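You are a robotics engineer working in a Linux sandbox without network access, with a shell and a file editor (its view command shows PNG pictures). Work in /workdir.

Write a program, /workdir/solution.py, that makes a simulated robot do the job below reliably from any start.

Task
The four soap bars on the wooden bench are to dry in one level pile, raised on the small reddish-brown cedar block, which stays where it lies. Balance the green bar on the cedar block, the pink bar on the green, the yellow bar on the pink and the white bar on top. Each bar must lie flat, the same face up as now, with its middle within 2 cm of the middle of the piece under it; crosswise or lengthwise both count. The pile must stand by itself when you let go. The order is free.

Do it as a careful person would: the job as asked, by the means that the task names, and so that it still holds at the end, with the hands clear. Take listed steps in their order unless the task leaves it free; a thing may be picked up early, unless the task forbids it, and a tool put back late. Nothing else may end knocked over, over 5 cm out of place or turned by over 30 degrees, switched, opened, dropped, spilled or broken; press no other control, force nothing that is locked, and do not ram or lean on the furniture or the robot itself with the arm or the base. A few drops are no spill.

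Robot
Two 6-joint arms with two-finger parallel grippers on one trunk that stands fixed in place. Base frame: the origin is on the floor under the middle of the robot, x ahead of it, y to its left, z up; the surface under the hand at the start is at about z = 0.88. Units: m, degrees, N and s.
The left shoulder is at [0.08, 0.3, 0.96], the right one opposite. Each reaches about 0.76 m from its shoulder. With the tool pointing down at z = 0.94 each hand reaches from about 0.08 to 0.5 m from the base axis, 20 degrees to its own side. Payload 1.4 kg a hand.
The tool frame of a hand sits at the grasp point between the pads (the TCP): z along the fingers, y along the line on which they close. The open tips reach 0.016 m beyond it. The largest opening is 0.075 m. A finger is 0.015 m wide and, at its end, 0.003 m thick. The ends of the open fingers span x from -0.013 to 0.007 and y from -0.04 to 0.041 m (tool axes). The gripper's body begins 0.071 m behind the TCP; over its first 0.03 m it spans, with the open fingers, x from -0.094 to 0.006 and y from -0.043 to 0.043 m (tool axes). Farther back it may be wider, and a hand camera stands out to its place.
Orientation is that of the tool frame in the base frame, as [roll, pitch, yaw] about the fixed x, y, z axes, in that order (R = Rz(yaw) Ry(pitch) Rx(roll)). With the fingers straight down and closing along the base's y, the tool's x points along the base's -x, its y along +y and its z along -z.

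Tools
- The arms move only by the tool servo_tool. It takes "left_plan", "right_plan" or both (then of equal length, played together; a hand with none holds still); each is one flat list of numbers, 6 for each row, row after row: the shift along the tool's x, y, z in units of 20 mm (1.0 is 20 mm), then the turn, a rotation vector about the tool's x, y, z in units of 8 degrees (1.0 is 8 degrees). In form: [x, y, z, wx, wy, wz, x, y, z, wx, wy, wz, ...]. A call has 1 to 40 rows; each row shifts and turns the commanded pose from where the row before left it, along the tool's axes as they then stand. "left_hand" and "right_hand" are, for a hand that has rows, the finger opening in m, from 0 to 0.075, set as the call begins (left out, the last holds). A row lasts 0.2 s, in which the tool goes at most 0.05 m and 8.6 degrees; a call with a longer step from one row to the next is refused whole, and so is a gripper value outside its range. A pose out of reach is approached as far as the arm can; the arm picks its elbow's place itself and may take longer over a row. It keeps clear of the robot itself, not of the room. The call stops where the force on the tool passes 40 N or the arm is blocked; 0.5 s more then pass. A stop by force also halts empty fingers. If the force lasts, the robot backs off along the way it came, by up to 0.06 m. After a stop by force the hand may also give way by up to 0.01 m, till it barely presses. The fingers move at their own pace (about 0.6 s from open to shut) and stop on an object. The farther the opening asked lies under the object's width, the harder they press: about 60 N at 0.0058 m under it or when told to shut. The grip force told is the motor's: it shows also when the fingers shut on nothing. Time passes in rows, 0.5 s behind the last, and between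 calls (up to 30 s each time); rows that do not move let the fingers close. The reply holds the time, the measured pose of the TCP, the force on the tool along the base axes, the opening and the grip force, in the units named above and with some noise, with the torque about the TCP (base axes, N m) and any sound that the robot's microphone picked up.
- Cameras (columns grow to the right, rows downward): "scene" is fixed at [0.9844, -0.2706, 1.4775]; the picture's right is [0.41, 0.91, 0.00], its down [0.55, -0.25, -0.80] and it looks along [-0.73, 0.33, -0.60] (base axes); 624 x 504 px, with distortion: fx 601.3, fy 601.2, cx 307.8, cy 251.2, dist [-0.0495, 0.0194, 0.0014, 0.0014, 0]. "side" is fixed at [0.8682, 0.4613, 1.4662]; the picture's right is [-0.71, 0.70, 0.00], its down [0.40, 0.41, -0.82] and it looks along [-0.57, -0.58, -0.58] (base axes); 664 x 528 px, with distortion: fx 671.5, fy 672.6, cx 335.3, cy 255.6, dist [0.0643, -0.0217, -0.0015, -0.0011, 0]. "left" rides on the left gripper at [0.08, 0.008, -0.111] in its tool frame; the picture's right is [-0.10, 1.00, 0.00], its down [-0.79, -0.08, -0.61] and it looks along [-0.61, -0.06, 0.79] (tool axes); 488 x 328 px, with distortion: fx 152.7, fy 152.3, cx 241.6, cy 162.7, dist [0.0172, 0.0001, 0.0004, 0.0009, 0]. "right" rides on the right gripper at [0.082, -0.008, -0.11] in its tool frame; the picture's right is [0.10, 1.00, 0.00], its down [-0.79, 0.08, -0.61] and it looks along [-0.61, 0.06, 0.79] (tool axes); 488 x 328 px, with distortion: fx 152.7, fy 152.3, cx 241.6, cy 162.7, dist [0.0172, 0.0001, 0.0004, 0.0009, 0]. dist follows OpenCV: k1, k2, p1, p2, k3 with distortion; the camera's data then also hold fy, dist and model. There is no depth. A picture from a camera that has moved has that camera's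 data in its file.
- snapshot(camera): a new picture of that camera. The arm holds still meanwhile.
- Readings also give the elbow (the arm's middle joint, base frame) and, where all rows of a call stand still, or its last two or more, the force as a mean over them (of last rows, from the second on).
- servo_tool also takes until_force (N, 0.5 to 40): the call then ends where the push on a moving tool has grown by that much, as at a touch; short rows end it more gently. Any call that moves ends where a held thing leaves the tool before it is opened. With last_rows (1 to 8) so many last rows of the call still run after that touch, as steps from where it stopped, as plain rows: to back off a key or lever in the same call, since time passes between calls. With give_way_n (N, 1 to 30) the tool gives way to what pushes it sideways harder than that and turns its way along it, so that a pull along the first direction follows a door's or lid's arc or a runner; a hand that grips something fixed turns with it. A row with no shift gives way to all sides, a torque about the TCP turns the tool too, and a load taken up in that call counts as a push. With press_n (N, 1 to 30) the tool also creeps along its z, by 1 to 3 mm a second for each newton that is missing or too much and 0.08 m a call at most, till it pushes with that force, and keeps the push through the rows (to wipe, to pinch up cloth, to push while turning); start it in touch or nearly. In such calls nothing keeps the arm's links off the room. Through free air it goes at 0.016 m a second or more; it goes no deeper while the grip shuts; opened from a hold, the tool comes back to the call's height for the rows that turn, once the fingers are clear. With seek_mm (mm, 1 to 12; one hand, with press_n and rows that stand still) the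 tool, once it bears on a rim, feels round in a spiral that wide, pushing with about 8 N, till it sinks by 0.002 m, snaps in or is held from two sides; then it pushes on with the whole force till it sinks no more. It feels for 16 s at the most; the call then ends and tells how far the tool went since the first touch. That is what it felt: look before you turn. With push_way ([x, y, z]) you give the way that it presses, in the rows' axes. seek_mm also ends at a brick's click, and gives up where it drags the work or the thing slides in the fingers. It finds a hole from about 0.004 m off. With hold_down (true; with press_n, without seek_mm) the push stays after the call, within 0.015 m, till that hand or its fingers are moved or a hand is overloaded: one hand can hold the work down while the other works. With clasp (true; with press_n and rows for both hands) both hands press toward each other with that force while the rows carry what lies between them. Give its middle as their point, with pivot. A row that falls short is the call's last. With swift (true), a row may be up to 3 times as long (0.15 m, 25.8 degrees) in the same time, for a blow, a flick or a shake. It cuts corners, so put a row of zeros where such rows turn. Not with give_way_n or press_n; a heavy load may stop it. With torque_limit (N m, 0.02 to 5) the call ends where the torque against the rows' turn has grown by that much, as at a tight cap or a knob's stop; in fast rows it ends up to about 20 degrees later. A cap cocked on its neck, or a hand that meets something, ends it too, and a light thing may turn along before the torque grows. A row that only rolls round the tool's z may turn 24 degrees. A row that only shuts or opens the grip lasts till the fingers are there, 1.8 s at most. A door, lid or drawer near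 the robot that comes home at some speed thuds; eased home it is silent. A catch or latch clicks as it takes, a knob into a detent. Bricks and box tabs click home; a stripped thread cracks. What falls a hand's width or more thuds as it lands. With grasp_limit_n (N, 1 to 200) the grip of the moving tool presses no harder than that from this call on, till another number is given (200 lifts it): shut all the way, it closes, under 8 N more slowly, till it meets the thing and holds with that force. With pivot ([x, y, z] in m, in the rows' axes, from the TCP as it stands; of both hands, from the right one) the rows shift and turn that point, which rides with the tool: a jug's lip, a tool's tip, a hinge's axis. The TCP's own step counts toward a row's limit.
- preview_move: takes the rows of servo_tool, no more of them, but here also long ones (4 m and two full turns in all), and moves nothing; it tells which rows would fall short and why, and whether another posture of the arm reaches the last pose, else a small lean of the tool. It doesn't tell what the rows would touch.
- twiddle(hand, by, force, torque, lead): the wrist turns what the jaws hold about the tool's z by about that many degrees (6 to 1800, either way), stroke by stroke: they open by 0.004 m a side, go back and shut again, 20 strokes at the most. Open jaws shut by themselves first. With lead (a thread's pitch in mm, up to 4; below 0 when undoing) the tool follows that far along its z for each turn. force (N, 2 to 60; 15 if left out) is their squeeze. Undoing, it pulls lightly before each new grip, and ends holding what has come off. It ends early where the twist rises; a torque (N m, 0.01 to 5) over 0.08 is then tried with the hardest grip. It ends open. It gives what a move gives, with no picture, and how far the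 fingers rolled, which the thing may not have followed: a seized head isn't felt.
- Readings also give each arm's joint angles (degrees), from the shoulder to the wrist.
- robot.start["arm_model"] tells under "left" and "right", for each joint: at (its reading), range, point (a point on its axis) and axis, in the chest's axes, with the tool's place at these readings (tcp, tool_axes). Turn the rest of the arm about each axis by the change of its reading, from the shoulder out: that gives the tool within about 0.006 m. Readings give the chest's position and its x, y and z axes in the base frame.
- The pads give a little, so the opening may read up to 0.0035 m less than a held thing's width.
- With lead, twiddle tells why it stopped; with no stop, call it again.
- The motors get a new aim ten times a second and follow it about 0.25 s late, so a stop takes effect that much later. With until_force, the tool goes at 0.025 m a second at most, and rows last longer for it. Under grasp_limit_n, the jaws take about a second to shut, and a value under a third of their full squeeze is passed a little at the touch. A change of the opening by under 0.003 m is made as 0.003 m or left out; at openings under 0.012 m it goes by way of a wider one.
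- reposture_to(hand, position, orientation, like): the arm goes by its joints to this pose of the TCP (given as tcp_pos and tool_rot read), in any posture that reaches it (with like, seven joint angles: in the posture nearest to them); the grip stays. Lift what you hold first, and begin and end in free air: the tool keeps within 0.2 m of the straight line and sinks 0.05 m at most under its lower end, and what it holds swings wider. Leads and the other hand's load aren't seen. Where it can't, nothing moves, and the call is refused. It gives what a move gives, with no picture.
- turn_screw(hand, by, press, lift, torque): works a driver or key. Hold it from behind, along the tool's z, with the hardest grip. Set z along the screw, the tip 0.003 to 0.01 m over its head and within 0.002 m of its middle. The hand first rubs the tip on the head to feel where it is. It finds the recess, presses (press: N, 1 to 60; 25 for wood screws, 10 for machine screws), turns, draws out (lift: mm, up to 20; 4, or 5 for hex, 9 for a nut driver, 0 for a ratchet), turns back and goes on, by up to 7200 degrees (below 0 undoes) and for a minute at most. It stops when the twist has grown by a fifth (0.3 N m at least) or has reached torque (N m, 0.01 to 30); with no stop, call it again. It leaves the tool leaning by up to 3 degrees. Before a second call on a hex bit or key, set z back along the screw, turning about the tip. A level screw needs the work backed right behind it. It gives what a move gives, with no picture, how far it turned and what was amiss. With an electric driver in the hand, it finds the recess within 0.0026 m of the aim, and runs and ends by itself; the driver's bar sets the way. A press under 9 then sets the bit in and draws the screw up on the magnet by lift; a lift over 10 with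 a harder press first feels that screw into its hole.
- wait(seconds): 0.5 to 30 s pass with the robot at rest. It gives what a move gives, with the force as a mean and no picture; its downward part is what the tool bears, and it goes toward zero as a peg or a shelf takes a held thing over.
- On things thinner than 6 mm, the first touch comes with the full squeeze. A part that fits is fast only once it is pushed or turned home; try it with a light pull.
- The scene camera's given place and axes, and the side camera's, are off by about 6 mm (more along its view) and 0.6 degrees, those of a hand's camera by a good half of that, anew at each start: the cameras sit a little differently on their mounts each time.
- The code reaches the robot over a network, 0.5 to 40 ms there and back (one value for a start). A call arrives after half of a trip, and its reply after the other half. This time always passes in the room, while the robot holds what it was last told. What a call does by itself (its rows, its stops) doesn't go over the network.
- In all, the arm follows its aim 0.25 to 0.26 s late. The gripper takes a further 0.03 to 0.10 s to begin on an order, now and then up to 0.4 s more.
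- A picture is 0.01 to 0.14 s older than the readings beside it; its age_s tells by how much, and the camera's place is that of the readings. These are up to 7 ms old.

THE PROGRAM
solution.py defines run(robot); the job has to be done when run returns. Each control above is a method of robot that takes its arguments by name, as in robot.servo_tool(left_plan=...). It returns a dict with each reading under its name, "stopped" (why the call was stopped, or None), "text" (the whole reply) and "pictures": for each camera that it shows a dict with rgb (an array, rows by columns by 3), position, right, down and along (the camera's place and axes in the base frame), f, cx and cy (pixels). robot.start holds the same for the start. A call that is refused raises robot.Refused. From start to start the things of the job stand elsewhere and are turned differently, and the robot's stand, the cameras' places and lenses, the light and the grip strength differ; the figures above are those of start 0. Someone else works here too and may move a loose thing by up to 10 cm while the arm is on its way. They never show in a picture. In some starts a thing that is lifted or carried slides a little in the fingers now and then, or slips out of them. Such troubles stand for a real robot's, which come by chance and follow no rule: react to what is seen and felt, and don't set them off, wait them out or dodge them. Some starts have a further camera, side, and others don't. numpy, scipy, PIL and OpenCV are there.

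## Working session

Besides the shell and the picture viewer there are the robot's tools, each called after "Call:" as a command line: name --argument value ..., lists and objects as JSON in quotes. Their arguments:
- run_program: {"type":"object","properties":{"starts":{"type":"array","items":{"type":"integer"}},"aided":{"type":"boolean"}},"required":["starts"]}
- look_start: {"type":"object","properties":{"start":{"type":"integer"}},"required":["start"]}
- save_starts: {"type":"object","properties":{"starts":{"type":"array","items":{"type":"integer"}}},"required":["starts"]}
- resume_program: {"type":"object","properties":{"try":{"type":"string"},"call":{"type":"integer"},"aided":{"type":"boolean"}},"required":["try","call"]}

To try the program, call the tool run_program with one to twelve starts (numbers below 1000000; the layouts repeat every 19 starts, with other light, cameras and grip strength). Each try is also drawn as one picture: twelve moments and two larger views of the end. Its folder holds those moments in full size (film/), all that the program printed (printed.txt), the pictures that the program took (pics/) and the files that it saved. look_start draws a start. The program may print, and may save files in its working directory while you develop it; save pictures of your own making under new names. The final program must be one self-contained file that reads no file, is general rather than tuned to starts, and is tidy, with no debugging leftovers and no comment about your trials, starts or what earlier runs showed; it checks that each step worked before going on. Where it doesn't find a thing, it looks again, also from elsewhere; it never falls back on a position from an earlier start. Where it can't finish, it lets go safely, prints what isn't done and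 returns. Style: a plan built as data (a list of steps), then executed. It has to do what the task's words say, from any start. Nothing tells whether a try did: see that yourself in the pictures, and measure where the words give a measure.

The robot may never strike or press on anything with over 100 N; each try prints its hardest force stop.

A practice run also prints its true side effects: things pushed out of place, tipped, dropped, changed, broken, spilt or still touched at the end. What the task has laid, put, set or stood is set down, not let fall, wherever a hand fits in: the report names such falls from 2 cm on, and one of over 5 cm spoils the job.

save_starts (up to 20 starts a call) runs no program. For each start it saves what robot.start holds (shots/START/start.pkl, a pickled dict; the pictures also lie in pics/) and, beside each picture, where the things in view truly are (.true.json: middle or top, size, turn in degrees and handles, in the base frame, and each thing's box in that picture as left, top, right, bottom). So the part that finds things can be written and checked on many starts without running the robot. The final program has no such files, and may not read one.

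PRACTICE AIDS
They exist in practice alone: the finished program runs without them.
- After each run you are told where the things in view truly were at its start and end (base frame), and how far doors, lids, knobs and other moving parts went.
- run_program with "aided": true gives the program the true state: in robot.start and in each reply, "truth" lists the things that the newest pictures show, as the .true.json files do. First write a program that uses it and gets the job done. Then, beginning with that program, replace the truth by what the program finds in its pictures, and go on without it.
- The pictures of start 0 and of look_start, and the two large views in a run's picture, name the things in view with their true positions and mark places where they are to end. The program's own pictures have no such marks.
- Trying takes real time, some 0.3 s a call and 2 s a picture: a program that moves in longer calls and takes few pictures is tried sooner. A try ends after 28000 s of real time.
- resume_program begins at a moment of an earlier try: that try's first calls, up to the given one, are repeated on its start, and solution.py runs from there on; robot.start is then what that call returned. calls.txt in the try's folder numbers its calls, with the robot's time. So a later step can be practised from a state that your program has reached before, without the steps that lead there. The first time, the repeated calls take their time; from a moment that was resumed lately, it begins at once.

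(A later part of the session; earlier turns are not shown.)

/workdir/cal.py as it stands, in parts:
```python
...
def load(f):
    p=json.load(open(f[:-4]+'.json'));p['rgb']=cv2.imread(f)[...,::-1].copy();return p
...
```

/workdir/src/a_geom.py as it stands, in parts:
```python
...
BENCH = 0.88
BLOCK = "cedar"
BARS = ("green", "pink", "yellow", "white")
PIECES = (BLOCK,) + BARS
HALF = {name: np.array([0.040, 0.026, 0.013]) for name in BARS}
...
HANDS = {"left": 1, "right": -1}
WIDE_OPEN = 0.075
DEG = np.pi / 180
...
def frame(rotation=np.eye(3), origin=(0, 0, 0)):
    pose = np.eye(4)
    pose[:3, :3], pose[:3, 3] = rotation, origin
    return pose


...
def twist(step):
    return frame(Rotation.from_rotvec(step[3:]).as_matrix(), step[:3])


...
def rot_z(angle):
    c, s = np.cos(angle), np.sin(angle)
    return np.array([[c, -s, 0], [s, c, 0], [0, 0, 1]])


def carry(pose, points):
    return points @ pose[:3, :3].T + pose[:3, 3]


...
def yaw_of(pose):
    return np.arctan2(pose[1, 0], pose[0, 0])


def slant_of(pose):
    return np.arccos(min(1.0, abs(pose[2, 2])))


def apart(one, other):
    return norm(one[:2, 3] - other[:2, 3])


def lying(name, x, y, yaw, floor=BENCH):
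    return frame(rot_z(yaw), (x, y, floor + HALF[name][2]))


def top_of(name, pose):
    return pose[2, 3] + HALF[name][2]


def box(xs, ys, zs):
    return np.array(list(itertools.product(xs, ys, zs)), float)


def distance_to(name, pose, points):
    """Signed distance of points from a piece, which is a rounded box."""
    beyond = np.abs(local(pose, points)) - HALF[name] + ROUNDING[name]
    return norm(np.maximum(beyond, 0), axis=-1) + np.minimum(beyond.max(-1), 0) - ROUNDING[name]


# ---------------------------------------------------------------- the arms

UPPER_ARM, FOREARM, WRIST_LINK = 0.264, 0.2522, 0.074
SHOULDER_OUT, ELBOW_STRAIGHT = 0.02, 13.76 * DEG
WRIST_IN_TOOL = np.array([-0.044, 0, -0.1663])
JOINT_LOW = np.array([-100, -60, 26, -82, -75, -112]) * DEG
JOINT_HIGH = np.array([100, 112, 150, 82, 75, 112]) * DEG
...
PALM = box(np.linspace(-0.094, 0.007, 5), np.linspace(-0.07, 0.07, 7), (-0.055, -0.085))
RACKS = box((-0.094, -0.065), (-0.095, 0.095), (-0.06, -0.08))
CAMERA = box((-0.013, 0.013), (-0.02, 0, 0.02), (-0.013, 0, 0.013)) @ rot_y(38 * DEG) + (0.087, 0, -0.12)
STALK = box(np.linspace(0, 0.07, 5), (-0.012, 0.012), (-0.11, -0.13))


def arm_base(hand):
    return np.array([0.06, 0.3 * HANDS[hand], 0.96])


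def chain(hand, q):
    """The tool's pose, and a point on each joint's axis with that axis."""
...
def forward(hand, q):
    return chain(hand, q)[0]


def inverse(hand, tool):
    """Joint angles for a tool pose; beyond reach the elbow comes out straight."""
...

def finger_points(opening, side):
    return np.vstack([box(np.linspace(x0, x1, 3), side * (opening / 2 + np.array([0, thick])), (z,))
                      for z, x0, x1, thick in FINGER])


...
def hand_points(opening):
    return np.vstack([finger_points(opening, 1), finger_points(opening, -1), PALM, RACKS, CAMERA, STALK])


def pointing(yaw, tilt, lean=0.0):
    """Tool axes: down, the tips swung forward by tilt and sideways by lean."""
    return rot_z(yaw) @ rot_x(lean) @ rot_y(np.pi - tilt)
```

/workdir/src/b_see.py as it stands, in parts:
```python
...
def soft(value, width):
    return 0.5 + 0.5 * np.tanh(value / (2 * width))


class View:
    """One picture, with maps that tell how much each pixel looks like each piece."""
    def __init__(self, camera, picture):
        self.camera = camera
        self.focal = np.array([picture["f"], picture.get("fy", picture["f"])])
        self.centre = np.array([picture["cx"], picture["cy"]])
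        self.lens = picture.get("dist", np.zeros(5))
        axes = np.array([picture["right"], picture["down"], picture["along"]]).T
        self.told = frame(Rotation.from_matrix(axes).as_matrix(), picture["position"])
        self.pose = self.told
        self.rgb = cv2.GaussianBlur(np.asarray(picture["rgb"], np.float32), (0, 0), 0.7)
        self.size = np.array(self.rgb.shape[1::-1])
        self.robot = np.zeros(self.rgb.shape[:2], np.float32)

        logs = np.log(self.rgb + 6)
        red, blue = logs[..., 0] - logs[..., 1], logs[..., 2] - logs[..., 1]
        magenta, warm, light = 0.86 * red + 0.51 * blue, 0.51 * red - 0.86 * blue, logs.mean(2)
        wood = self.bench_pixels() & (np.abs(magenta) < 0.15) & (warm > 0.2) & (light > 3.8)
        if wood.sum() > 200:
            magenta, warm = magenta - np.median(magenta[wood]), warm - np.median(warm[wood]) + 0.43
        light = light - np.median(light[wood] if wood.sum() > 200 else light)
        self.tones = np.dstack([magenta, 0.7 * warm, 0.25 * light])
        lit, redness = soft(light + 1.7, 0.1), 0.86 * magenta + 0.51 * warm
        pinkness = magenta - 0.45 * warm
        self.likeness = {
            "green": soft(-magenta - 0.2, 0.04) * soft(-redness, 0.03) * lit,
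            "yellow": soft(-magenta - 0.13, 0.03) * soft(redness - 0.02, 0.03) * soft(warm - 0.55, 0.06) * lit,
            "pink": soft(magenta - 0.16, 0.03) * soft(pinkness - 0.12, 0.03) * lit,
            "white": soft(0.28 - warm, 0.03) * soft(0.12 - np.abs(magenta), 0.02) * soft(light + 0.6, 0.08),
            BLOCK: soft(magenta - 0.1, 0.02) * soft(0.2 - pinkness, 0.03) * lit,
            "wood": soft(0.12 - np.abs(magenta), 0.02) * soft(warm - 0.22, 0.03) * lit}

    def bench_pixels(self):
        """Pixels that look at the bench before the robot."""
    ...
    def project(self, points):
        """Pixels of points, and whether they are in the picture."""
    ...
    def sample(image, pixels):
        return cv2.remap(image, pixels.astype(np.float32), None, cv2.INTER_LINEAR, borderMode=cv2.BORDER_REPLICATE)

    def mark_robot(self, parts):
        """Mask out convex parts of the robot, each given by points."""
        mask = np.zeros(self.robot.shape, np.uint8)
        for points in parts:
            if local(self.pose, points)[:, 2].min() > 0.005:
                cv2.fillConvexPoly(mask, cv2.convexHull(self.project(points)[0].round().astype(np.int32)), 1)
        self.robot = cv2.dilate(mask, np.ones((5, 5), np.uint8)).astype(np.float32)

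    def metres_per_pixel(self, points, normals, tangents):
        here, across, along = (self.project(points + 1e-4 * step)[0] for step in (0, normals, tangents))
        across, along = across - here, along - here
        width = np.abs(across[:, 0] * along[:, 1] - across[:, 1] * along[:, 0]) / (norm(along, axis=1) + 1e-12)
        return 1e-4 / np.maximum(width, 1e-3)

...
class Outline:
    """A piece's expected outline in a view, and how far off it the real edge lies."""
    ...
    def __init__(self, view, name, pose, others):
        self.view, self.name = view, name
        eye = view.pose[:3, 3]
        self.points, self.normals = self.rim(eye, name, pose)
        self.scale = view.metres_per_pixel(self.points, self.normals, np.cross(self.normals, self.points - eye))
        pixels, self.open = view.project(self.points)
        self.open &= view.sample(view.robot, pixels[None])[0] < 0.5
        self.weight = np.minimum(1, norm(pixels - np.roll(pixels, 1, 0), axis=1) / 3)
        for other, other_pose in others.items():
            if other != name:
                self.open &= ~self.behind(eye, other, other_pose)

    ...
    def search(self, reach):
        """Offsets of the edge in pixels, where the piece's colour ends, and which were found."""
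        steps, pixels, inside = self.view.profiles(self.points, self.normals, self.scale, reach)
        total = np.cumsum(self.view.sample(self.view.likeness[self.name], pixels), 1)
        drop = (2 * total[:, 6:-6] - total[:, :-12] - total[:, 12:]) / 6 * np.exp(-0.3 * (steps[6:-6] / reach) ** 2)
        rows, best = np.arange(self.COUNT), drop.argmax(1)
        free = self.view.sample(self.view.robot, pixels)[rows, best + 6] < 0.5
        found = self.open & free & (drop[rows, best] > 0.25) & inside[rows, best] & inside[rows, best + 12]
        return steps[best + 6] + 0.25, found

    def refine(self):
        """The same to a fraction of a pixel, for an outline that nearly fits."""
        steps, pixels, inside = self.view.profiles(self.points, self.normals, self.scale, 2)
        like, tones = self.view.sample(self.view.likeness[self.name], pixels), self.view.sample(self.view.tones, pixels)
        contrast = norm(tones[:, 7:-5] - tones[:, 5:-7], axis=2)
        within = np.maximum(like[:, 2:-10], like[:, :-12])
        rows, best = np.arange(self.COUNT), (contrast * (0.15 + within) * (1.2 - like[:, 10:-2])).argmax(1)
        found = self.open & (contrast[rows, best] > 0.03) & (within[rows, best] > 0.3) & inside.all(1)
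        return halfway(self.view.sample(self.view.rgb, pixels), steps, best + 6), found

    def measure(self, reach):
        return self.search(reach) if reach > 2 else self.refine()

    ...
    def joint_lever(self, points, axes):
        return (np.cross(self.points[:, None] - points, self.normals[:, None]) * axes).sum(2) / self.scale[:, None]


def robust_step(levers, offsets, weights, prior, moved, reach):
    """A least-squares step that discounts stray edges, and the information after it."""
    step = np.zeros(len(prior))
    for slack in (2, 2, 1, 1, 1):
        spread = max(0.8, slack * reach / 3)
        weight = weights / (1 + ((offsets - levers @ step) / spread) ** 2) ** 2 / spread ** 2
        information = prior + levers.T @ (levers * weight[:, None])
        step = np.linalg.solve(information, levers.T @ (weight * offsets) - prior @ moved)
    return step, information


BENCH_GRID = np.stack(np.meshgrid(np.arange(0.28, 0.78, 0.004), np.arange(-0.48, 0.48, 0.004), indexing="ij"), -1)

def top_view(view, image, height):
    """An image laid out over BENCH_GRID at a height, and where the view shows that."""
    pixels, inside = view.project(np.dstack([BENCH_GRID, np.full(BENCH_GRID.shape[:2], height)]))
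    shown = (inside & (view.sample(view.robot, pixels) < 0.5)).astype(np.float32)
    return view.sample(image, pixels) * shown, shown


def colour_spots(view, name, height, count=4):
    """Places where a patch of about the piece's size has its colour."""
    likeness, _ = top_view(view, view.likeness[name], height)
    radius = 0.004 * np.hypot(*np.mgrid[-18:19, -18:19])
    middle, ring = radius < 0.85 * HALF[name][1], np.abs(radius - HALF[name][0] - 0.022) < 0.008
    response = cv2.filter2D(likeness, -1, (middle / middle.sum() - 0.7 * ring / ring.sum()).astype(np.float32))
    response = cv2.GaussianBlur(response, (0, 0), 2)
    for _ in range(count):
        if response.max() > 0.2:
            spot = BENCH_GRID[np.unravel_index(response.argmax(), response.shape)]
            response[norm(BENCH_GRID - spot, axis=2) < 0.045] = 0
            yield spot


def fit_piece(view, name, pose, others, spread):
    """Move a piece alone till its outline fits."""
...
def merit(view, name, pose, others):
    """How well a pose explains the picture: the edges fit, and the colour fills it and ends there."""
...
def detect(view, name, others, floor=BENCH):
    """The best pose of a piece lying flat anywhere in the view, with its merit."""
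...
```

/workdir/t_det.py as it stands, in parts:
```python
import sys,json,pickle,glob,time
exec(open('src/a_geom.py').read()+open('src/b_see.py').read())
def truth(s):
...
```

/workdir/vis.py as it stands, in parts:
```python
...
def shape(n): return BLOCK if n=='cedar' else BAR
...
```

View /workdir/start0/pics/000_scene.png

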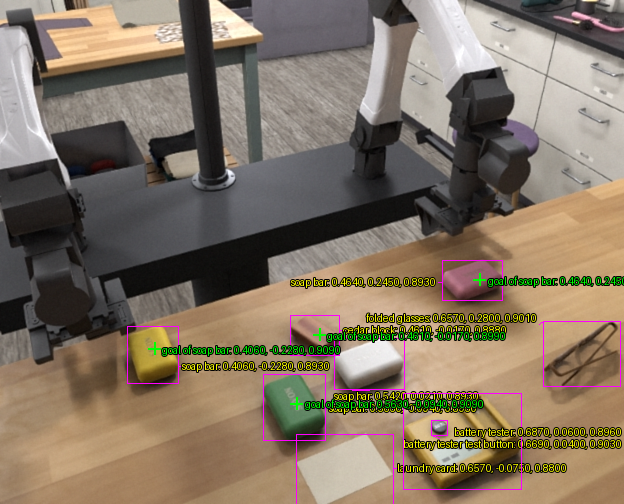

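```bash
cd /workdir; python3 - <<'E'
import re
a=open('src/a_geom.py').read()
a=a.replace('''

# ---------------------------------------------------------------- the arms
''','''

def gap_to(name, pose, points):
    """The least distance of points from a piece and from the space under it."""
    lifted = np.c_[points[:, :2], np.maximum(points[:, 2], pose[2, 3])]
    return distance_to(name, pose, lifted).min()


def corners(name, pose):
    return carry(pose, box(*np.outer(HALF[name], (-1, 1))))


def underside(name):
    """Points under a piece's outline, in its own frame."""
    x, y, z = HALF[name]
    points = box(np.linspace(-x, x, 7), np.linspace(-y, y, 5), (-z,))
    points[(np.abs(points) > HALF[name] - 1e-6).all(1), :2] *= 0.91
    return points


def rests_on(name, pose, other, other_pose):
    return (pose[2, 3] > top_of(other, other_pose)
            and gap_to(other, other_pose, carry(pose, underside(name))) < 0.006)


# ---------------------------------------------------------------- the arms
''')
a=a.replace('''STALK = box(np.linspace(0, 0.07, 5), (-0.012, 0.012), (-0.11, -0.13))
''','''STALK = box(np.linspace(0, 0.07, 5), (-0.012, 0.012), (-0.11, -0.13))
HOUSING = box((-0.08, -0.044, -0.008), (-0.035, 0, 0.035), (-0.11, -0.14, -0.17, -0.2))
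# The rim of a finger as the hand's camera sees it, y counted from the pad.
FINGER_RIM = 0.001 * np.array([(-13, 0, 10), (-9, 0, 13.5), (-5, 0, 16), (0, 0, 16.5), (6, 1, 15), (6, 2.3, 12),
                               (6, 3.5, 7), (6, 4.5, -1), (6, 5.8, -8), (6, 7.8, -15)])
''')
a=a.replace('''def finger_points(opening, side):''','''def raised(hand, q, height):
    """The posture in which the shoulder alone has lifted the tool by about that height."""
    tool, points, _ = chain(hand, q)
    return q - np.eye(6)[1] * height / norm(tool[:2, 3] - points[1, :2])


def finger_points(opening, side):''')
a=a.replace("PALM, RACKS, CAMERA, STALK])","PALM, RACKS, CAMERA, STALK, HOUSING])")
open('src/a_geom.py','w').write(a)

b=open('src/b_see.py').read()
b=b.replace('''            "wood": soft(0.12 - np.abs(magenta), 0.02) * soft(warm - 0.22, 0.03) * lit}
''','''            "wood": soft(0.12 - np.abs(magenta), 0.02) * soft(warm - 0.22, 0.03) * lit}
        self.likeness["finger"] = 1 - self.likeness["wood"]
''')
b=b.replace('''    def mark_robot(self, parts):
        """Mask out convex parts of the robot, each given by points."""
        mask = np.zeros(self.robot.shape, np.uint8)''','''    def mask_of(self, parts):
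        """The pixels covered by convex parts, each given by points."""
        mask = np.zeros(self.rgb.shape[:2], np.uint8)''')
b=b.replace("        self.robot = cv2.dilate(mask, np.ones((5, 5), np.uint8)).astype(np.float32)","        return cv2.dilate(mask, np.ones((5, 5), np.uint8)).astype(np.float32)")
b=b.replace("rows, best = np.arange(self.COUNT), drop.argmax(1)","rows, best = np.arange(len(drop)), drop.argmax(1)")
b=b.replace("rows, best = np.arange(self.COUNT), (contrast","rows, best = np.arange(len(like)), (contrast")
b=b.replace('''        free = self.view.sample(self.view.robot, pixels)[rows, best + 6] < 0.5
''','''        free = self.view.sample(self.mask, pixels)[rows, best + 6] < 0.5
''')
b=b.replace("        self.view, self.name = view, name\n","        self.view, self.name, self.mask = view, name, view.robot\n")
b=b.replace('''def robust_step(''','''class FingerOutline(Outline):
    """The rims of the open fingers against bare wood, which show how the hand's camera sits."""

    def __init__(self, view, tool, opening, pieces):
        self.view, self.name, self.mask = view, "finger", np.zeros_like(view.robot)
        points, normals = [], []
        for side in (1, -1):
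            rim = carry(tool, (FINGER_RIM + (0, opening / 2, 0)) * (1, side, 1))
            points.append((rim[1:] + rim[:-1]) / 2)
            normals.append(side * np.cross(np.diff(rim, axis=0), points[-1] - view.pose[:3, 3]))
        self.points, self.normals = np.vstack(points), np.vstack(normals)
        self.normals /= norm(self.normals, axis=1, keepdims=True)
        tangents = np.cross(self.normals, self.points - view.pose[:3, 3])
        self.scale = view.metres_per_pixel(self.points, self.normals, tangents)
        pixels, self.open = view.project(self.points + self.normals * 4 * self.scale[:, None])
        behind = view.mask_of([corners(name, pose) for name, pose in pieces.items()])
        self.open &= view.sample(behind + view.likeness["finger"], pixels[None])[0] < 0.5
        self.weight = np.ones(len(self.points))


def robust_step(''')
b=b.replace("spread = max(0.8, slack * reach / 3)","spread = np.maximum(0.8, slack * reach / 3)")
b=b.replace('''def top_view(view, image, height):''','''def top_view(view, image, height, mask):''')
b=b.replace("(view.sample(view.robot, pixels) < 0.5)).astype(np.float32)","(view.sample(mask, pixels) < 0.5)).astype(np.float32)")
b=b.replace("top_view(view, view.likeness[name], height)","top_view(view, view.likeness[name], height, view.robot)")
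open('src/b_see.py','w').write(b)
E
cat > src/c_world.py <<'E'


# ---------------------------------------------------------------- the belief

FIXED_CAMERAS = ("scene", "side")
SLOTS = {key: slice(6 * index, 6 * index + 6)
         for index, key in enumerate(FIXED_CAMERAS + ("left", "right", "left arm", "right arm") + PIECES)}
EDGE_WEIGHT = 0.15
UNSURE_FLAT = (0.03, 0.03, 2e-4, 0.003, 0.003, 0.3)
SURE = 0.78


class World:
    """Where cameras, arms and pieces truly are, kept in one Kalman filter."""

    def __init__(self, reading):
        self.covariance = np.eye(6 * len(SLOTS))
        self.mounts = {camera: np.eye(4) for camera in FIXED_CAMERAS + tuple(HANDS)}
        self.offsets = {hand: np.zeros(6) for hand in HANDS}
        self.joints, self.widths = {}, {}
        self.places = {}  # in the base frame, but that of a held bar in the tool's
        self.held, self.holder = None, None
        self.merits = {}  # the best that each piece has fitted a picture where it is now
        self.wood = {}
        for camera in FIXED_CAMERAS:
            self.forget(camera, (0.008, 0.008, 0.014, 0.012, 0.012, 0.012))
        for hand, side in HANDS.items():
            self.forget(hand, (0.002, 0.002, 0.004, 0.007, 0.007, 0.007))
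            self.forget(hand + " arm", [3 * DEG] * 6)
            posture = inverse(hand, frame(pointing(0, 20 * DEG), (0.45, 0.2 * side, 0.92)))
            lever = self.arm_lever(hand, posture, forward(hand, posture))
            self.condition(lever[:3], np.zeros(3), [0.008] * 3)
        self.read(reading)

    def forget(self, key, spread):
        self.covariance[SLOTS[key], :] = self.covariance[:, SLOTS[key]] = 0
        self.loosen(key, spread)

    def loosen(self, key, spread):
        self.covariance[SLOTS[key], SLOTS[key]] += np.diag(np.square(spread))

    def condition(self, levers, offsets, spread):
        gain = self.covariance @ levers.T @ inv(levers @ self.covariance @ levers.T + np.diag(np.square(spread)))
        self.covariance = self.covariance - gain @ levers @ self.covariance
        self.nudge(gain @ offsets)

    def nudge(self, step):
        self.mounts = {camera: pose @ twist(step[SLOTS[camera]]) for camera, pose in self.mounts.items()}
        self.places = {name: pose @ twist(step[SLOTS[name]]) for name, pose in self.places.items()}
        self.offsets = {hand: q + step[SLOTS[hand + " arm"]] for hand, q in self.offsets.items()}

    def arm_lever(self, hand, q, pose):
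        """The small move of a frame that rides on the hand, per change of the state."""
        _, points, axes = chain(hand, q)
        lever = np.zeros((6, len(self.covariance)))
        lever[:, SLOTS[hand + " arm"]] = np.c_[np.cross(axes, pose[:3, 3] - points) @ pose[:3, :3],
                                               axes @ pose[:3, :3]].T
        return lever

    def read(self, reading):
        """Take in the motors' readings; the offsets drift as the joints move."""
        for hand in HANDS:
            axes = Rotation.from_euler("xyz", reading[hand + "_tool_rot"], degrees=True).as_matrix()
            joints = inverse(hand, frame(axes, reading[hand + "_tcp_pos"]))
            travel = np.abs(joints - self.joints.get(hand, joints))
            self.loosen(hand + " arm", np.minimum(0.3 * travel, 0.15 * DEG + 0.01 * travel) + 0.003 * travel.max())
            self.joints[hand], self.widths[hand] = joints, reading[hand + "_width"]

    def posture(self, hand):
        return self.joints[hand] + self.offsets[hand]

    def tool(self, hand):
        return forward(hand, self.posture(hand))

    def pose(self, name):
        return self.tool(self.holder) @ self.places[name] if name == self.held else self.places[name]

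    def poses(self):
        return {name: self.pose(name) for name in self.places}

    def resting(self):
        return {name: pose for name, pose in self.places.items() if name != self.held}

    def couple(self, name, hand, sign):
        change = np.eye(len(self.covariance))
        change[SLOTS[name]] += sign * self.arm_lever(hand, self.posture(hand), self.pose(name))
        self.covariance = change @ self.covariance @ change.T

    def attach(self, name, hand):
        """The jaws have shut on a bar, which centres it and lines it up with them."""
        self.couple(name, hand, -1)
        place = inv(self.tool(hand)) @ self.places[name]
        across = np.sign(place[1, 1]) * place[:3, 1]
        turn = Rotation.from_rotvec(place[:3, 2] * (np.cross(across, (0, 1, 0)) @ place[:3, 2]))
        self.places[name] = frame(turn.as_matrix() @ place[:3, :3], place[:3, 3] * (1, 0, 1))
        self.held, self.holder = name, hand
        self.loosen(name, (0.003, 0.002, 0.002, 6 * DEG, 3 * DEG, 3 * DEG))

    def detach(self, floor):
        """The held bar has been let go of and lies flat at that height."""
        name, pose = self.held, self.pose(self.held)
        self.couple(name, self.holder, 1)
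        self.held, self.holder = None, None
        self.places[name] = lying(name, *pose[:2, 3], yaw_of(pose), floor)
        for index in range(SLOTS[name].start + 2, SLOTS[name].start + 5):
            self.covariance[index, :] = self.covariance[:, index] = 0
        self.loosen(name, (0.002, 0.002, 4e-4, 0.005, 0.005, 2 * DEG))
        self.merits[name] = 0.0

    def lose(self, name):
        self.places.pop(name, None)
        self.merits.pop(name, None)
        if name == self.held:
            self.held, self.holder = None, None

    def robot_parts(self, camera):
        parts = []
        for hand in HANDS:
            tool, points, _ = chain(hand, self.posture(hand))
            fingers = [finger_points(self.widths[hand], side) for side in (1, -1)]
            parts += [carry(tool, part) for part in fingers + [PALM, RACKS]]
            if camera != hand:
                parts += [carry(tool, part) for part in (CAMERA, STALK, HOUSING)]
                ball = box(*[(-0.035, 0.035)] * 3)
                parts += [np.vstack([ball + one, ball + other]) for one, other in zip(points[:4], points[1:])]
        return parts

    def aim(self, view):
        """Put a view's camera where it is believed to be."""
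        view.pose = view.told @ self.mounts[view.camera]
        if view.camera in HANDS:
            view.pose = self.tool(view.camera) @ inv(forward(view.camera, self.joints[view.camera])) @ view.pose
        view.robot = view.mask_of(self.robot_parts(view.camera))

    def outline(self, view, name):
        """The expected outline of a piece or the fingers, and its shift in pixels per change of the state."""
        camera, poses = view.camera, self.poses()
        if name == "finger":
            outline, holder = FingerOutline(view, self.tool(camera), self.widths[camera], poses), camera
        else:
            outline, holder = Outline(view, name, poses[name], poses), self.holder if name == self.held else None
        levers = np.zeros((len(outline.points), len(self.covariance)))
        levers[:, SLOTS[camera]] = -outline.lever(view.pose)
        if name in poses:
            levers[:, SLOTS[name]] = outline.lever(poses[name])
        for hand, sign in ((holder, 1), (camera, -1)):
            if hand in HANDS:
                levers[:, SLOTS[hand + " arm"]] += sign * outline.joint_lever(*chain(hand, self.posture(hand))[1:])
        return outline, levers

    def absorb(self, view, names):
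        """Correct the belief so that the named pieces fit a view."""
        self.aim(view)
        if view.camera in HANDS and view.camera != self.holder and self.widths[view.camera] > 0.06:
            names = names + ["finger"]
        reaches = {}
        for name in names:
            outline, levers = self.outline(view, name)
            if outline.open.sum() >= 4:
                doubt = np.sqrt(((levers @ self.covariance) * levers).sum(1)[outline.open].mean())
                reaches[name] = np.clip(3 * doubt + 2, 4, 30)
        if not reaches:
            return
        prior, moved = inv(self.covariance), np.zeros(len(self.covariance))
        for share in (1, 0.8, 0.6, 0.4, 0.25, 0.12, 0, 0):
            rows = []
            for name, widest in reaches.items():
                reach = max(2, round(share * widest))
                outline, levers = self.outline(view, name)
                offsets, found = outline.measure(reach)
                rows.append(np.c_[offsets, EDGE_WEIGHT * outline.weight, np.full(len(found), reach), levers][found])
            rows = np.vstack(rows)
            step, information = robust_step(rows[:, 3:], rows[:, 0], rows[:, 1], prior, moved, rows[:, 2])
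            moved += step
            self.nudge(step)
            self.aim(view)
        self.covariance = inv(information)

    def judge(self, view):
        """The merit of each piece that a view shows well enough to tell."""
        poses, resting, merits = self.poses(), self.resting(), {}
        for name, pose in poses.items():
            covered = any(rests_on(other, resting[other], name, pose) for other in resting if other != name)
            large = view.focal[0] * HALF[name][0] / norm(pose[:3, 3] - view.pose[:3, 3]) > 14
            if large and not covered and Outline(view, name, pose, poses).open.mean() > 0.5:
                merits[name] = merit(view, name, pose, poses)
        return merits

    def seek(self, view, name):
        """The best pose for a piece in a view, whatever was believed of it, and its merit."""
        others = {other: pose for other, pose in self.poses().items() if other != name}
        if name == self.held:
            pose = fit_piece(view, name, self.pose(name), others, (0.015, 0.004, 0.01, 0.2, 0.4, 0.1))
            return merit(view, name, pose, others), pose
        return detect(view, name, others)

    def see(self, view):
        """Take in a picture.  Pieces that are not where they were are sought anew, or else lost."""
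        for name in self.resting():
            self.loosen(name, (2e-4, 2e-4, 0, 0, 0, 0.003))
        if self.held:
            self.loosen(self.held, (0.001, 3e-4, 0.001, 0.5 * DEG, 1.5 * DEG, 0.5 * DEG))
        trial = copy.deepcopy(self)
        trial.absorb(view, list(self.places))
        merits = trial.judge(view)
        doubtful = [name for name in PIECES if name in merits and merits[name] < 0.6
                    or name not in merits and self.merits.get(name, 0) < SURE and name not in self.places]
        if doubtful:
            trial = copy.deepcopy(self)
            trial.absorb(view, [name for name in self.places if name not in doubtful])
        for name in doubtful:
            score, pose = trial.seek(view, name)
            if score > max(0.55, merits.get(name, 0) + 0.2):
                place = inv(trial.tool(self.holder)) @ pose if name == self.held else pose
                self.places[name], trial.places[name], self.merits[name] = place, place, 0.0
                self.forget(name, (0.01, 0.003, 0.01, 0.1, 0.2, 0.1) if name == self.held else UNSURE_FLAT)
            elif merits.get(name, 1) < 0.15 and name != self.held:
                self.lose(name)
        self.absorb(view, list(self.places))
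        merits = self.judge(view)
        for name, score in merits.items():
            self.merits[name] = max(self.merits[name], score)
        self.note_wood(view)
        return merits

    def note_wood(self, view):
        hidden = view.robot + view.mask_of([corners(name, pose) for name, pose in self.poses().items()])
        wood, shown = top_view(view, view.likeness["wood"], BENCH, hidden)
        self.wood[view.camera] = np.where(shown > 0, wood, self.wood.get(view.camera, -1))

    def clutter(self):
        """The cells of BENCH_GRID that no camera has seen as bare wood, though some has seen them."""
        wood = np.max(list(self.wood.values()), axis=0)
        return cv2.morphologyEx(((wood >= 0) & (wood < 0.5)).astype(np.uint8), cv2.MORPH_OPEN, np.ones((2, 2)))
E
cat > src/d_plan.py <<'E'


# ---------------------------------------------------------------- the plan

PAD = np.array([-0.003, 0, 0.008])
TIP_GAP = 0.005
SQUARE_ENOUGH = 0.011


@dataclass(frozen=True)
class Grip:
    """How the hand stands to a bar: from which end, how tilted, leaning and skewed, and how far along."""
    end: int
    tilt: int
    lean: int = 0
    skew: int = 0
    along: float = 0.0
    opening: float = WIDE_OPEN

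    @functools.cached_property
    def on_bar(self):
        axes = pointing((self.end + self.skew) * DEG, self.tilt * DEG, self.lean * DEG)
        lowest = min((finger_points(self.opening, side) @ axes[2]).min() for side in (1, -1))
        x, y, _ = axes @ PAD
        height = (0.003 if self.lean else TIP_GAP) - HALF[BARS[0]][2] - lowest
        return frame(axes, (self.along - x, -y, height))

    @property
    def in_hand(self):
        """Where the bar lies in the tool's frame once the jaws have lined it up."""
        return inv(self.on_bar) @ frame(rot_z(self.skew * DEG))

    @property
    def cost(self):
        return (abs(self.tilt - 25) / 25 + abs(self.lean) / 3 + abs(self.skew) / 6
                + 100 * abs(self.along) + 50 * (WIDE_OPEN - self.opening))


@dataclass(frozen=True)
class Step:
    """Take a bar from where it lies and set it down, on a piece or (onto None) on the bench."""
    bar: str
    hand: str
    grip: Grip
    start: np.ndarray
    goal: np.ndarray
    onto: str = None


@dataclass(frozen=True)
class Margins:
    """Room to keep from loose bars, from the pile, and from the joints' limits."""
    bar: float
    pile: float
    joint: float


ROOMY, TIGHT, LEAST = Margins(0.007, 0.016, 3 * DEG), Margins(0.004, 0.008, 1 * DEG), Margins(0.001, 0.004, -2 * DEG)
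PLAIN_GRIPS = sorted((Grip(end, tilt, opening=opening) for end in (0, 180) for tilt in range(5, 50, 5)
                      for opening in (WIDE_OPEN, 0.064)), key=lambda grip: grip.cost)
ALL_GRIPS = sorted((Grip(*choice) for choice in itertools.product(
    (0, 180), (-15, 0, 15, 25, 35, 45), (0, -5, 5, -10, 10, -15, 15), (0, -8, 8, -15, 15, -22, 22),
    (0, -0.012, 0.012), (WIDE_OPEN, 0.064))), key=lambda grip: grip.cost)
SPOTS = box(np.arange(0.42, 0.55, 0.03), np.arange(-0.3, 0.31, 0.03), np.arange(-75, 91, 15) * DEG)


def under(bar):
    return PIECES[PIECES.index(bar) - 1]


def piled(poses, tolerance=SQUARE_ENOUGH):
    """The pieces that stand in the pile as they should, from the block up."""
    pile = [BLOCK]
    for bar in BARS:
        below = pile[-1]
        if (bar not in poses or slant_of(poses[bar]) > 5 * DEG or apart(poses[bar], poses[below]) > tolerance
                or abs(poses[bar][2, 3] - HALF[bar][2] - top_of(below, poses[below])) > 0.006):
            break
        pile.append(bar)
    return pile


def cells(points):
    index = np.round((points[:, :2] - BENCH_GRID[0, 0]) / 0.004).astype(int)
    return tuple(np.clip(index, 0, np.array(BENCH_GRID.shape[:2]) - 1).T)


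class Planner:
    """Chooses hands, grips and places that are within reach and keep given margins."""

    def __init__(self, world, margins):
        self.offsets, self.margins, self.clutter = world.offsets, margins, world.clutter()

    def strain(self, hand, tool):
        """A cost that grows toward the joints' limits, and is infinite beyond them."""
        q = inverse(hand, tool) - self.offsets[hand]
        room = np.minimum(q - JOINT_LOW, JOINT_HIGH - q)
        return np.inf if room.min() < self.margins.joint else (np.maximum(0, 1 - room / (15 * DEG)) ** 2).sum()

    def crowding(self, points, poses, ignored):
        """The same for how near points of the hand and its load come to other things."""
        pile, cost = piled(poses), 0.0
        for name, pose in poses.items():
            if name not in ignored:
                margin = self.margins.pile if name in pile[1:] else self.margins.bar
                gap = gap_to(name, pose, points)
                cost += np.inf if gap < margin else max(0, 1 - (gap - margin) / 0.012)
        low = points[points[:, 2] < BENCH + 0.035]
        beyond = low[low[:, 0] > 0.42]
        return cost + min(3, 0.3 * self.clutter[cells(beyond)].sum())

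    def pick_cost(self, bar, hand, grip, poses):
        tool = poses[bar] @ grip.on_bar
        cost = grip.cost + self.strain(hand, tool)
        if cost == np.inf:
            return cost
        points = carry(tool, hand_points(grip.opening))
        if points[:, 2].min() < BENCH or gap_to(bar, poses[bar], points) < 0.004:
            return np.inf
        beneath = [name for name in poses if rests_on(bar, poses[bar], name, poses[name])]
        return cost + self.crowding(points, poses, [bar] + beneath)

    def place_cost(self, bar, hand, in_hand, opening, goal, poses, ignored):
        tool = goal @ inv(in_hand)
        cost = self.strain(hand, tool)
        if cost == np.inf:
            return cost
        points = carry(tool, hand_points(opening))
        if points[:, 2].min() < goal[2, 3] - HALF[bar][2] - 0.002:
            return np.inf
        return cost + self.crowding(np.vstack([points, carry(goal, underside(bar))]), poses, [bar] + ignored)

    def best_on_pile(self, bar, hand, in_hand, opening, poses):
        """The cost and pose of the best way to lay a bar on the pile, squarely if that can be done."""
        below = list(PIECES[:PIECES.index(bar)])
        for turns, extra in ((np.arange(0, 360, 90), 0), (np.arange(0, 360, 15), 3)):
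            goals = [pile_goal(bar, poses, yaw_of(poses[below[-1]]) + turn * DEG) for turn in turns]
            costs = [self.place_cost(bar, hand, in_hand, opening, goal, poses, below) for goal in goals]
            if min(costs) < np.inf:
                return min(costs) + extra, goals[int(np.argmin(costs))]
        return np.inf, None

    def to_pile(self, bar, poses):
        """The best step that takes a bar straight to the pile, or None."""
        best, step = np.inf, None
        for hand, grip in itertools.product(HANDS, PLAIN_GRIPS):
            cost = self.pick_cost(bar, hand, grip, poses)
            if cost < best:
                more, goal = self.best_on_pile(bar, hand, grip.in_hand, grip.opening, poses)
                if cost + more < best:
                    best, step = cost + more, Step(bar, hand, grip, poses[bar], goal, under(bar))
        return step

    def free_spots(self, bar, poses):
        """Poses on bare wood with room around them, the nearest and roomiest first."""
        halo, spots = underside(bar) * (1.3, 1.6, 1), []
        for x, y, yaw in SPOTS:
            goal = lying(bar, x, y, yaw)
            points = carry(goal, halo)
            if not self.clutter[cells(points)].any():
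                room = min(gap_to(name, pose, points) - (0.035 if name in piled(poses) else 0)
                           for name, pose in poses.items() if name != bar)
                if room > self.margins.bar:
                    spots.append((apart(goal, poses[bar]) - 3 * min(room, 0.03) + 0.03 * abs(yaw), goal))
        return [goal for _, goal in sorted(spots, key=lambda spot: spot[0])]

    def best_on_bench(self, bar, hand, in_hand, opening, poses, spots):
        """The first spot that the hand reaches and from which the bar can go on to the pile."""
        pile = {BLOCK: poses[BLOCK]}
        for lower in BARS[:BARS.index(bar)]:
            pile[lower] = pile_goal(lower, pile, yaw_of(pile[BLOCK]))
        reached = (goal for goal in itertools.chain(spots, (goal @ frame(rot_z(np.pi)) for goal in spots))
                   if self.place_cost(bar, hand, in_hand, opening, goal, poses, []) < 1)
        reached = list(itertools.islice(reached, 40))
        onward = (goal for goal in reached if self.to_pile(bar, {**poses, **pile, bar: goal}))
        return next(onward, min(reached, key=lambda goal: abs(goal[1, 3]), default=None))

    def to_bench(self, bar, poses):
        """A step that takes a bar, with any grip, to a handier place on the bench, or None."""
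        if any(rests_on(name, pose, bar, poses[bar]) for name, pose in poses.items() if name != bar):
            return None
        picks = []
        for grip in ALL_GRIPS:
            if picks and grip.cost > min(pick[0] for pick in picks):
                break
            costs = [(self.pick_cost(bar, hand, grip, poses), hand, grip) for hand in HANDS]
            picks += [pick for pick in costs if pick[0] < np.inf]
        spots = self.free_spots(bar, poses) if picks else []
        for _, hand, grip in sorted(picks, key=lambda pick: pick[0])[:4]:
            goal = self.best_on_bench(bar, hand, grip.in_hand, grip.opening, poses, spots)
            if goal is not None:
                return Step(bar, hand, grip, poses[bar], goal)
        return None

    def stacking(self, poses):
        """Steps straight to the pile as far as they go, and the bar that is in the way or out of reach."""
        steps, poses = [], dict(poses)
        for bar in BARS[len(piled(poses)) - 1:]:
            on_top = [name for name in BARS if name != bar and any(
                rests_on(name, poses[name], lower, poses[lower]) for lower in (bar, under(bar)))]
            step = None if on_top else self.to_pile(bar, poses)
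            if step is None:
                return steps, max(on_top, key=lambda name: poses[name][2, 3], default=bar)
            steps.append(step)
            poses[bar] = step.goal
        return steps, None

    def plan(self, poses):
        """Steps that first shift awkward bars and then build the pile, and whether they finish it."""
        shifts, poses = [], dict(poses)
        while True:
            steps, stuck = self.stacking(poses)
            if stuck is None or len(shifts) == 6:
                return shifts + steps, stuck is None
            moved = [step.bar for step in shifts]
            loose = [bar for bar in BARS if bar not in piled(poses) and apart(poses[bar], poses[stuck]) < 0.16]
            loose.sort(key=lambda bar: (moved.count(bar), apart(poses[bar], poses[stuck])))
            step = next(filter(None, (self.to_bench(bar, poses) for bar in loose if moved.count(bar) < 2)), None)
            if step is None:
                return steps, False
            shifts.append(step)
            poses[step.bar] = step.goal


def pile_goal(bar, poses, yaw):
    """A bar's place on the pile: between the middles of the block and of the piece under it."""
    below = poses[under(bar)]
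    return lying(bar, *(below[:2, 3] + poses[BLOCK][:2, 3]) / 2, yaw, top_of(under(bar), below))


def make_plan(world):
    """The list of steps from the present state on, with roomy margins where they allow the job."""
    for margins in (ROOMY, TIGHT):
        steps, complete = Planner(world, margins).plan(world.poses())
        if complete:
            break
    return steps
E
cat > t_plan.py <<'E'
import sys,json,pickle,time
exec(''.join(open(f'src/{n}.py').read() for n in('a_geom','b_see','c_world','d_plan')))
def truth(s):
    t=json.load(open(f'shots/{s%19}/pics/000_scene.true.json'))['things']
    t=[o for o in t if o['name'] in('soap bar','cedar block')]
    return {n:frame(rot_z(o['yaw']*DEG),o['centre']) for n,o in zip(['green','cedar','pink','yellow','white'],t)}
def show(st,T):
    g=st.grip
    return '%s%s[%d%s%s%s%s]%s'%(st.bar[0],st.hand[0].upper(),g.tilt,' l%d'%g.lean if g.lean else '',' s%d'%g.skew if g.skew else '',' a' if g.along else '',' n' if g.opening<.07 else '',
      '^%d'%(round((yaw_of(st.goal)-yaw_of(T['cedar']))/DEG)%90) if st.onto else '>(%.2f,%.2f,%d)'%(*st.goal[:2,3],yaw_of(st.goal)/DEG))
if __name__=='__main__':
  for s in map(int,sys.argv[1:]):
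    d=pickle.load(open(f'shots/{s}/start.pkl','rb'));T=truth(s);w=World(d)
    for n in PIECES: w.places[n]=T[n];w.forget(n,[.001,.001,2e-4,.003,.003,.01]);w.merits[n]=1
    for c in('scene','side'):
        v=View(c,d['pictures'][c]);w.absorb(v,list(PIECES));w.note_wood(v)
    w.places=dict(T)
    t0=time.time()
    for m in(ROOMY,TIGHT):
        p,ok=Planner(w,m).plan(T)
        if ok: break
    print(s,'R' if m is ROOMY else 'T',ok,'%.1fs'%(time.time()-t0),*[show(x,T) for x in p])
E
python3 t_plan.py $(seq 0 18)
```

```text
0 R True 0.2s wL[45]>(0.54,0.12,90) gR[25]^0 pL[25]^0 yR[25]^0 wL[30]^0
1 R True 0.7s gR[25]>(0.48,-0.18,-75) pL[25 n]>(0.45,0.03,90) gL[45]^0 pL[35]^0 yL[45]^0 wL[40]^0
2 R True 0.3s yR[25]>(0.42,-0.21,-75) gR[25]^0 pL[45]^0 yR[25]^0 wR[25]^0
3 R True 0.2s pL[25 l5]>(0.54,0.21,90) gR[35]^0 pL[25]^0 yR[40]^0 wL[30]^0
4 R True 0.1s gR[30]^0 pL[40]^0 yR[35]^0 wR[40]^0
5 R True 0.1s gR[25]^0 pL[35]^0 yL[40]^0 wL[40]^0
6 R True 0.1s gR[25]^0 pL[45]^0 yR[25]^0 wR[45]^0
7 R True 0.2s wL[45 s8]>(0.54,0.06,90) gR[35]^0 pL[25]^0 yR[25]^0 wL[35]^0
8 R True 0.4s pL[45 l5 s15]>(0.54,0.21,90) gR[40]^0 pL[25]^0 yR[45]^0 wR[45]^0
9 R True 0.3s pL[25 s8]>(0.54,0.21,90) gL[45 n]^0 pL[35]^0 yL[35]^0 wL[40]^0
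10 R True 0.2s pL[25 l5]>(0.54,0.21,90) gR[30]^0 pL[40]^0 yR[35]^0 wL[45]^0
11 R True 0.1s gR[40]^0 pL[40]^0 yR[45]^0 wL[45]^0
12 R True 0.3s pL[45 s8]>(0.48,0.27,90) gR[35]^0 pL[40]^0 yR[40]^0 wL[45]^0
13 R True 0.2s pL[45 s15]>(0.54,0.18,90) gR[25]^0 pL[25]^0 yL[45]^0 wL[25]^0
14 R True 0.1s gR[35]^0 pL[40]^0 yR[40]^0 wL[45]^0
15 R True 0.4s gR[25]>(0.45,-0.21,-75) gL[45]^0 pL[30]^0 yL[40]^0 wL[35]^0
16 R True 0.1s gR[45]^0 pL[45]^0 yL[45]^0 wL[45]^60
17 R True 0.3s wL[25 l10]>(0.42,0.30,90) gR[40]^0 pL[25]^0 yL[25]^0 wL[25]^0
18 R True 0.2s pL[45 s8]>(0.54,0.18,90) gR[25]^0 pL[25]^0 yL[25]^0 wL[25]^0
```

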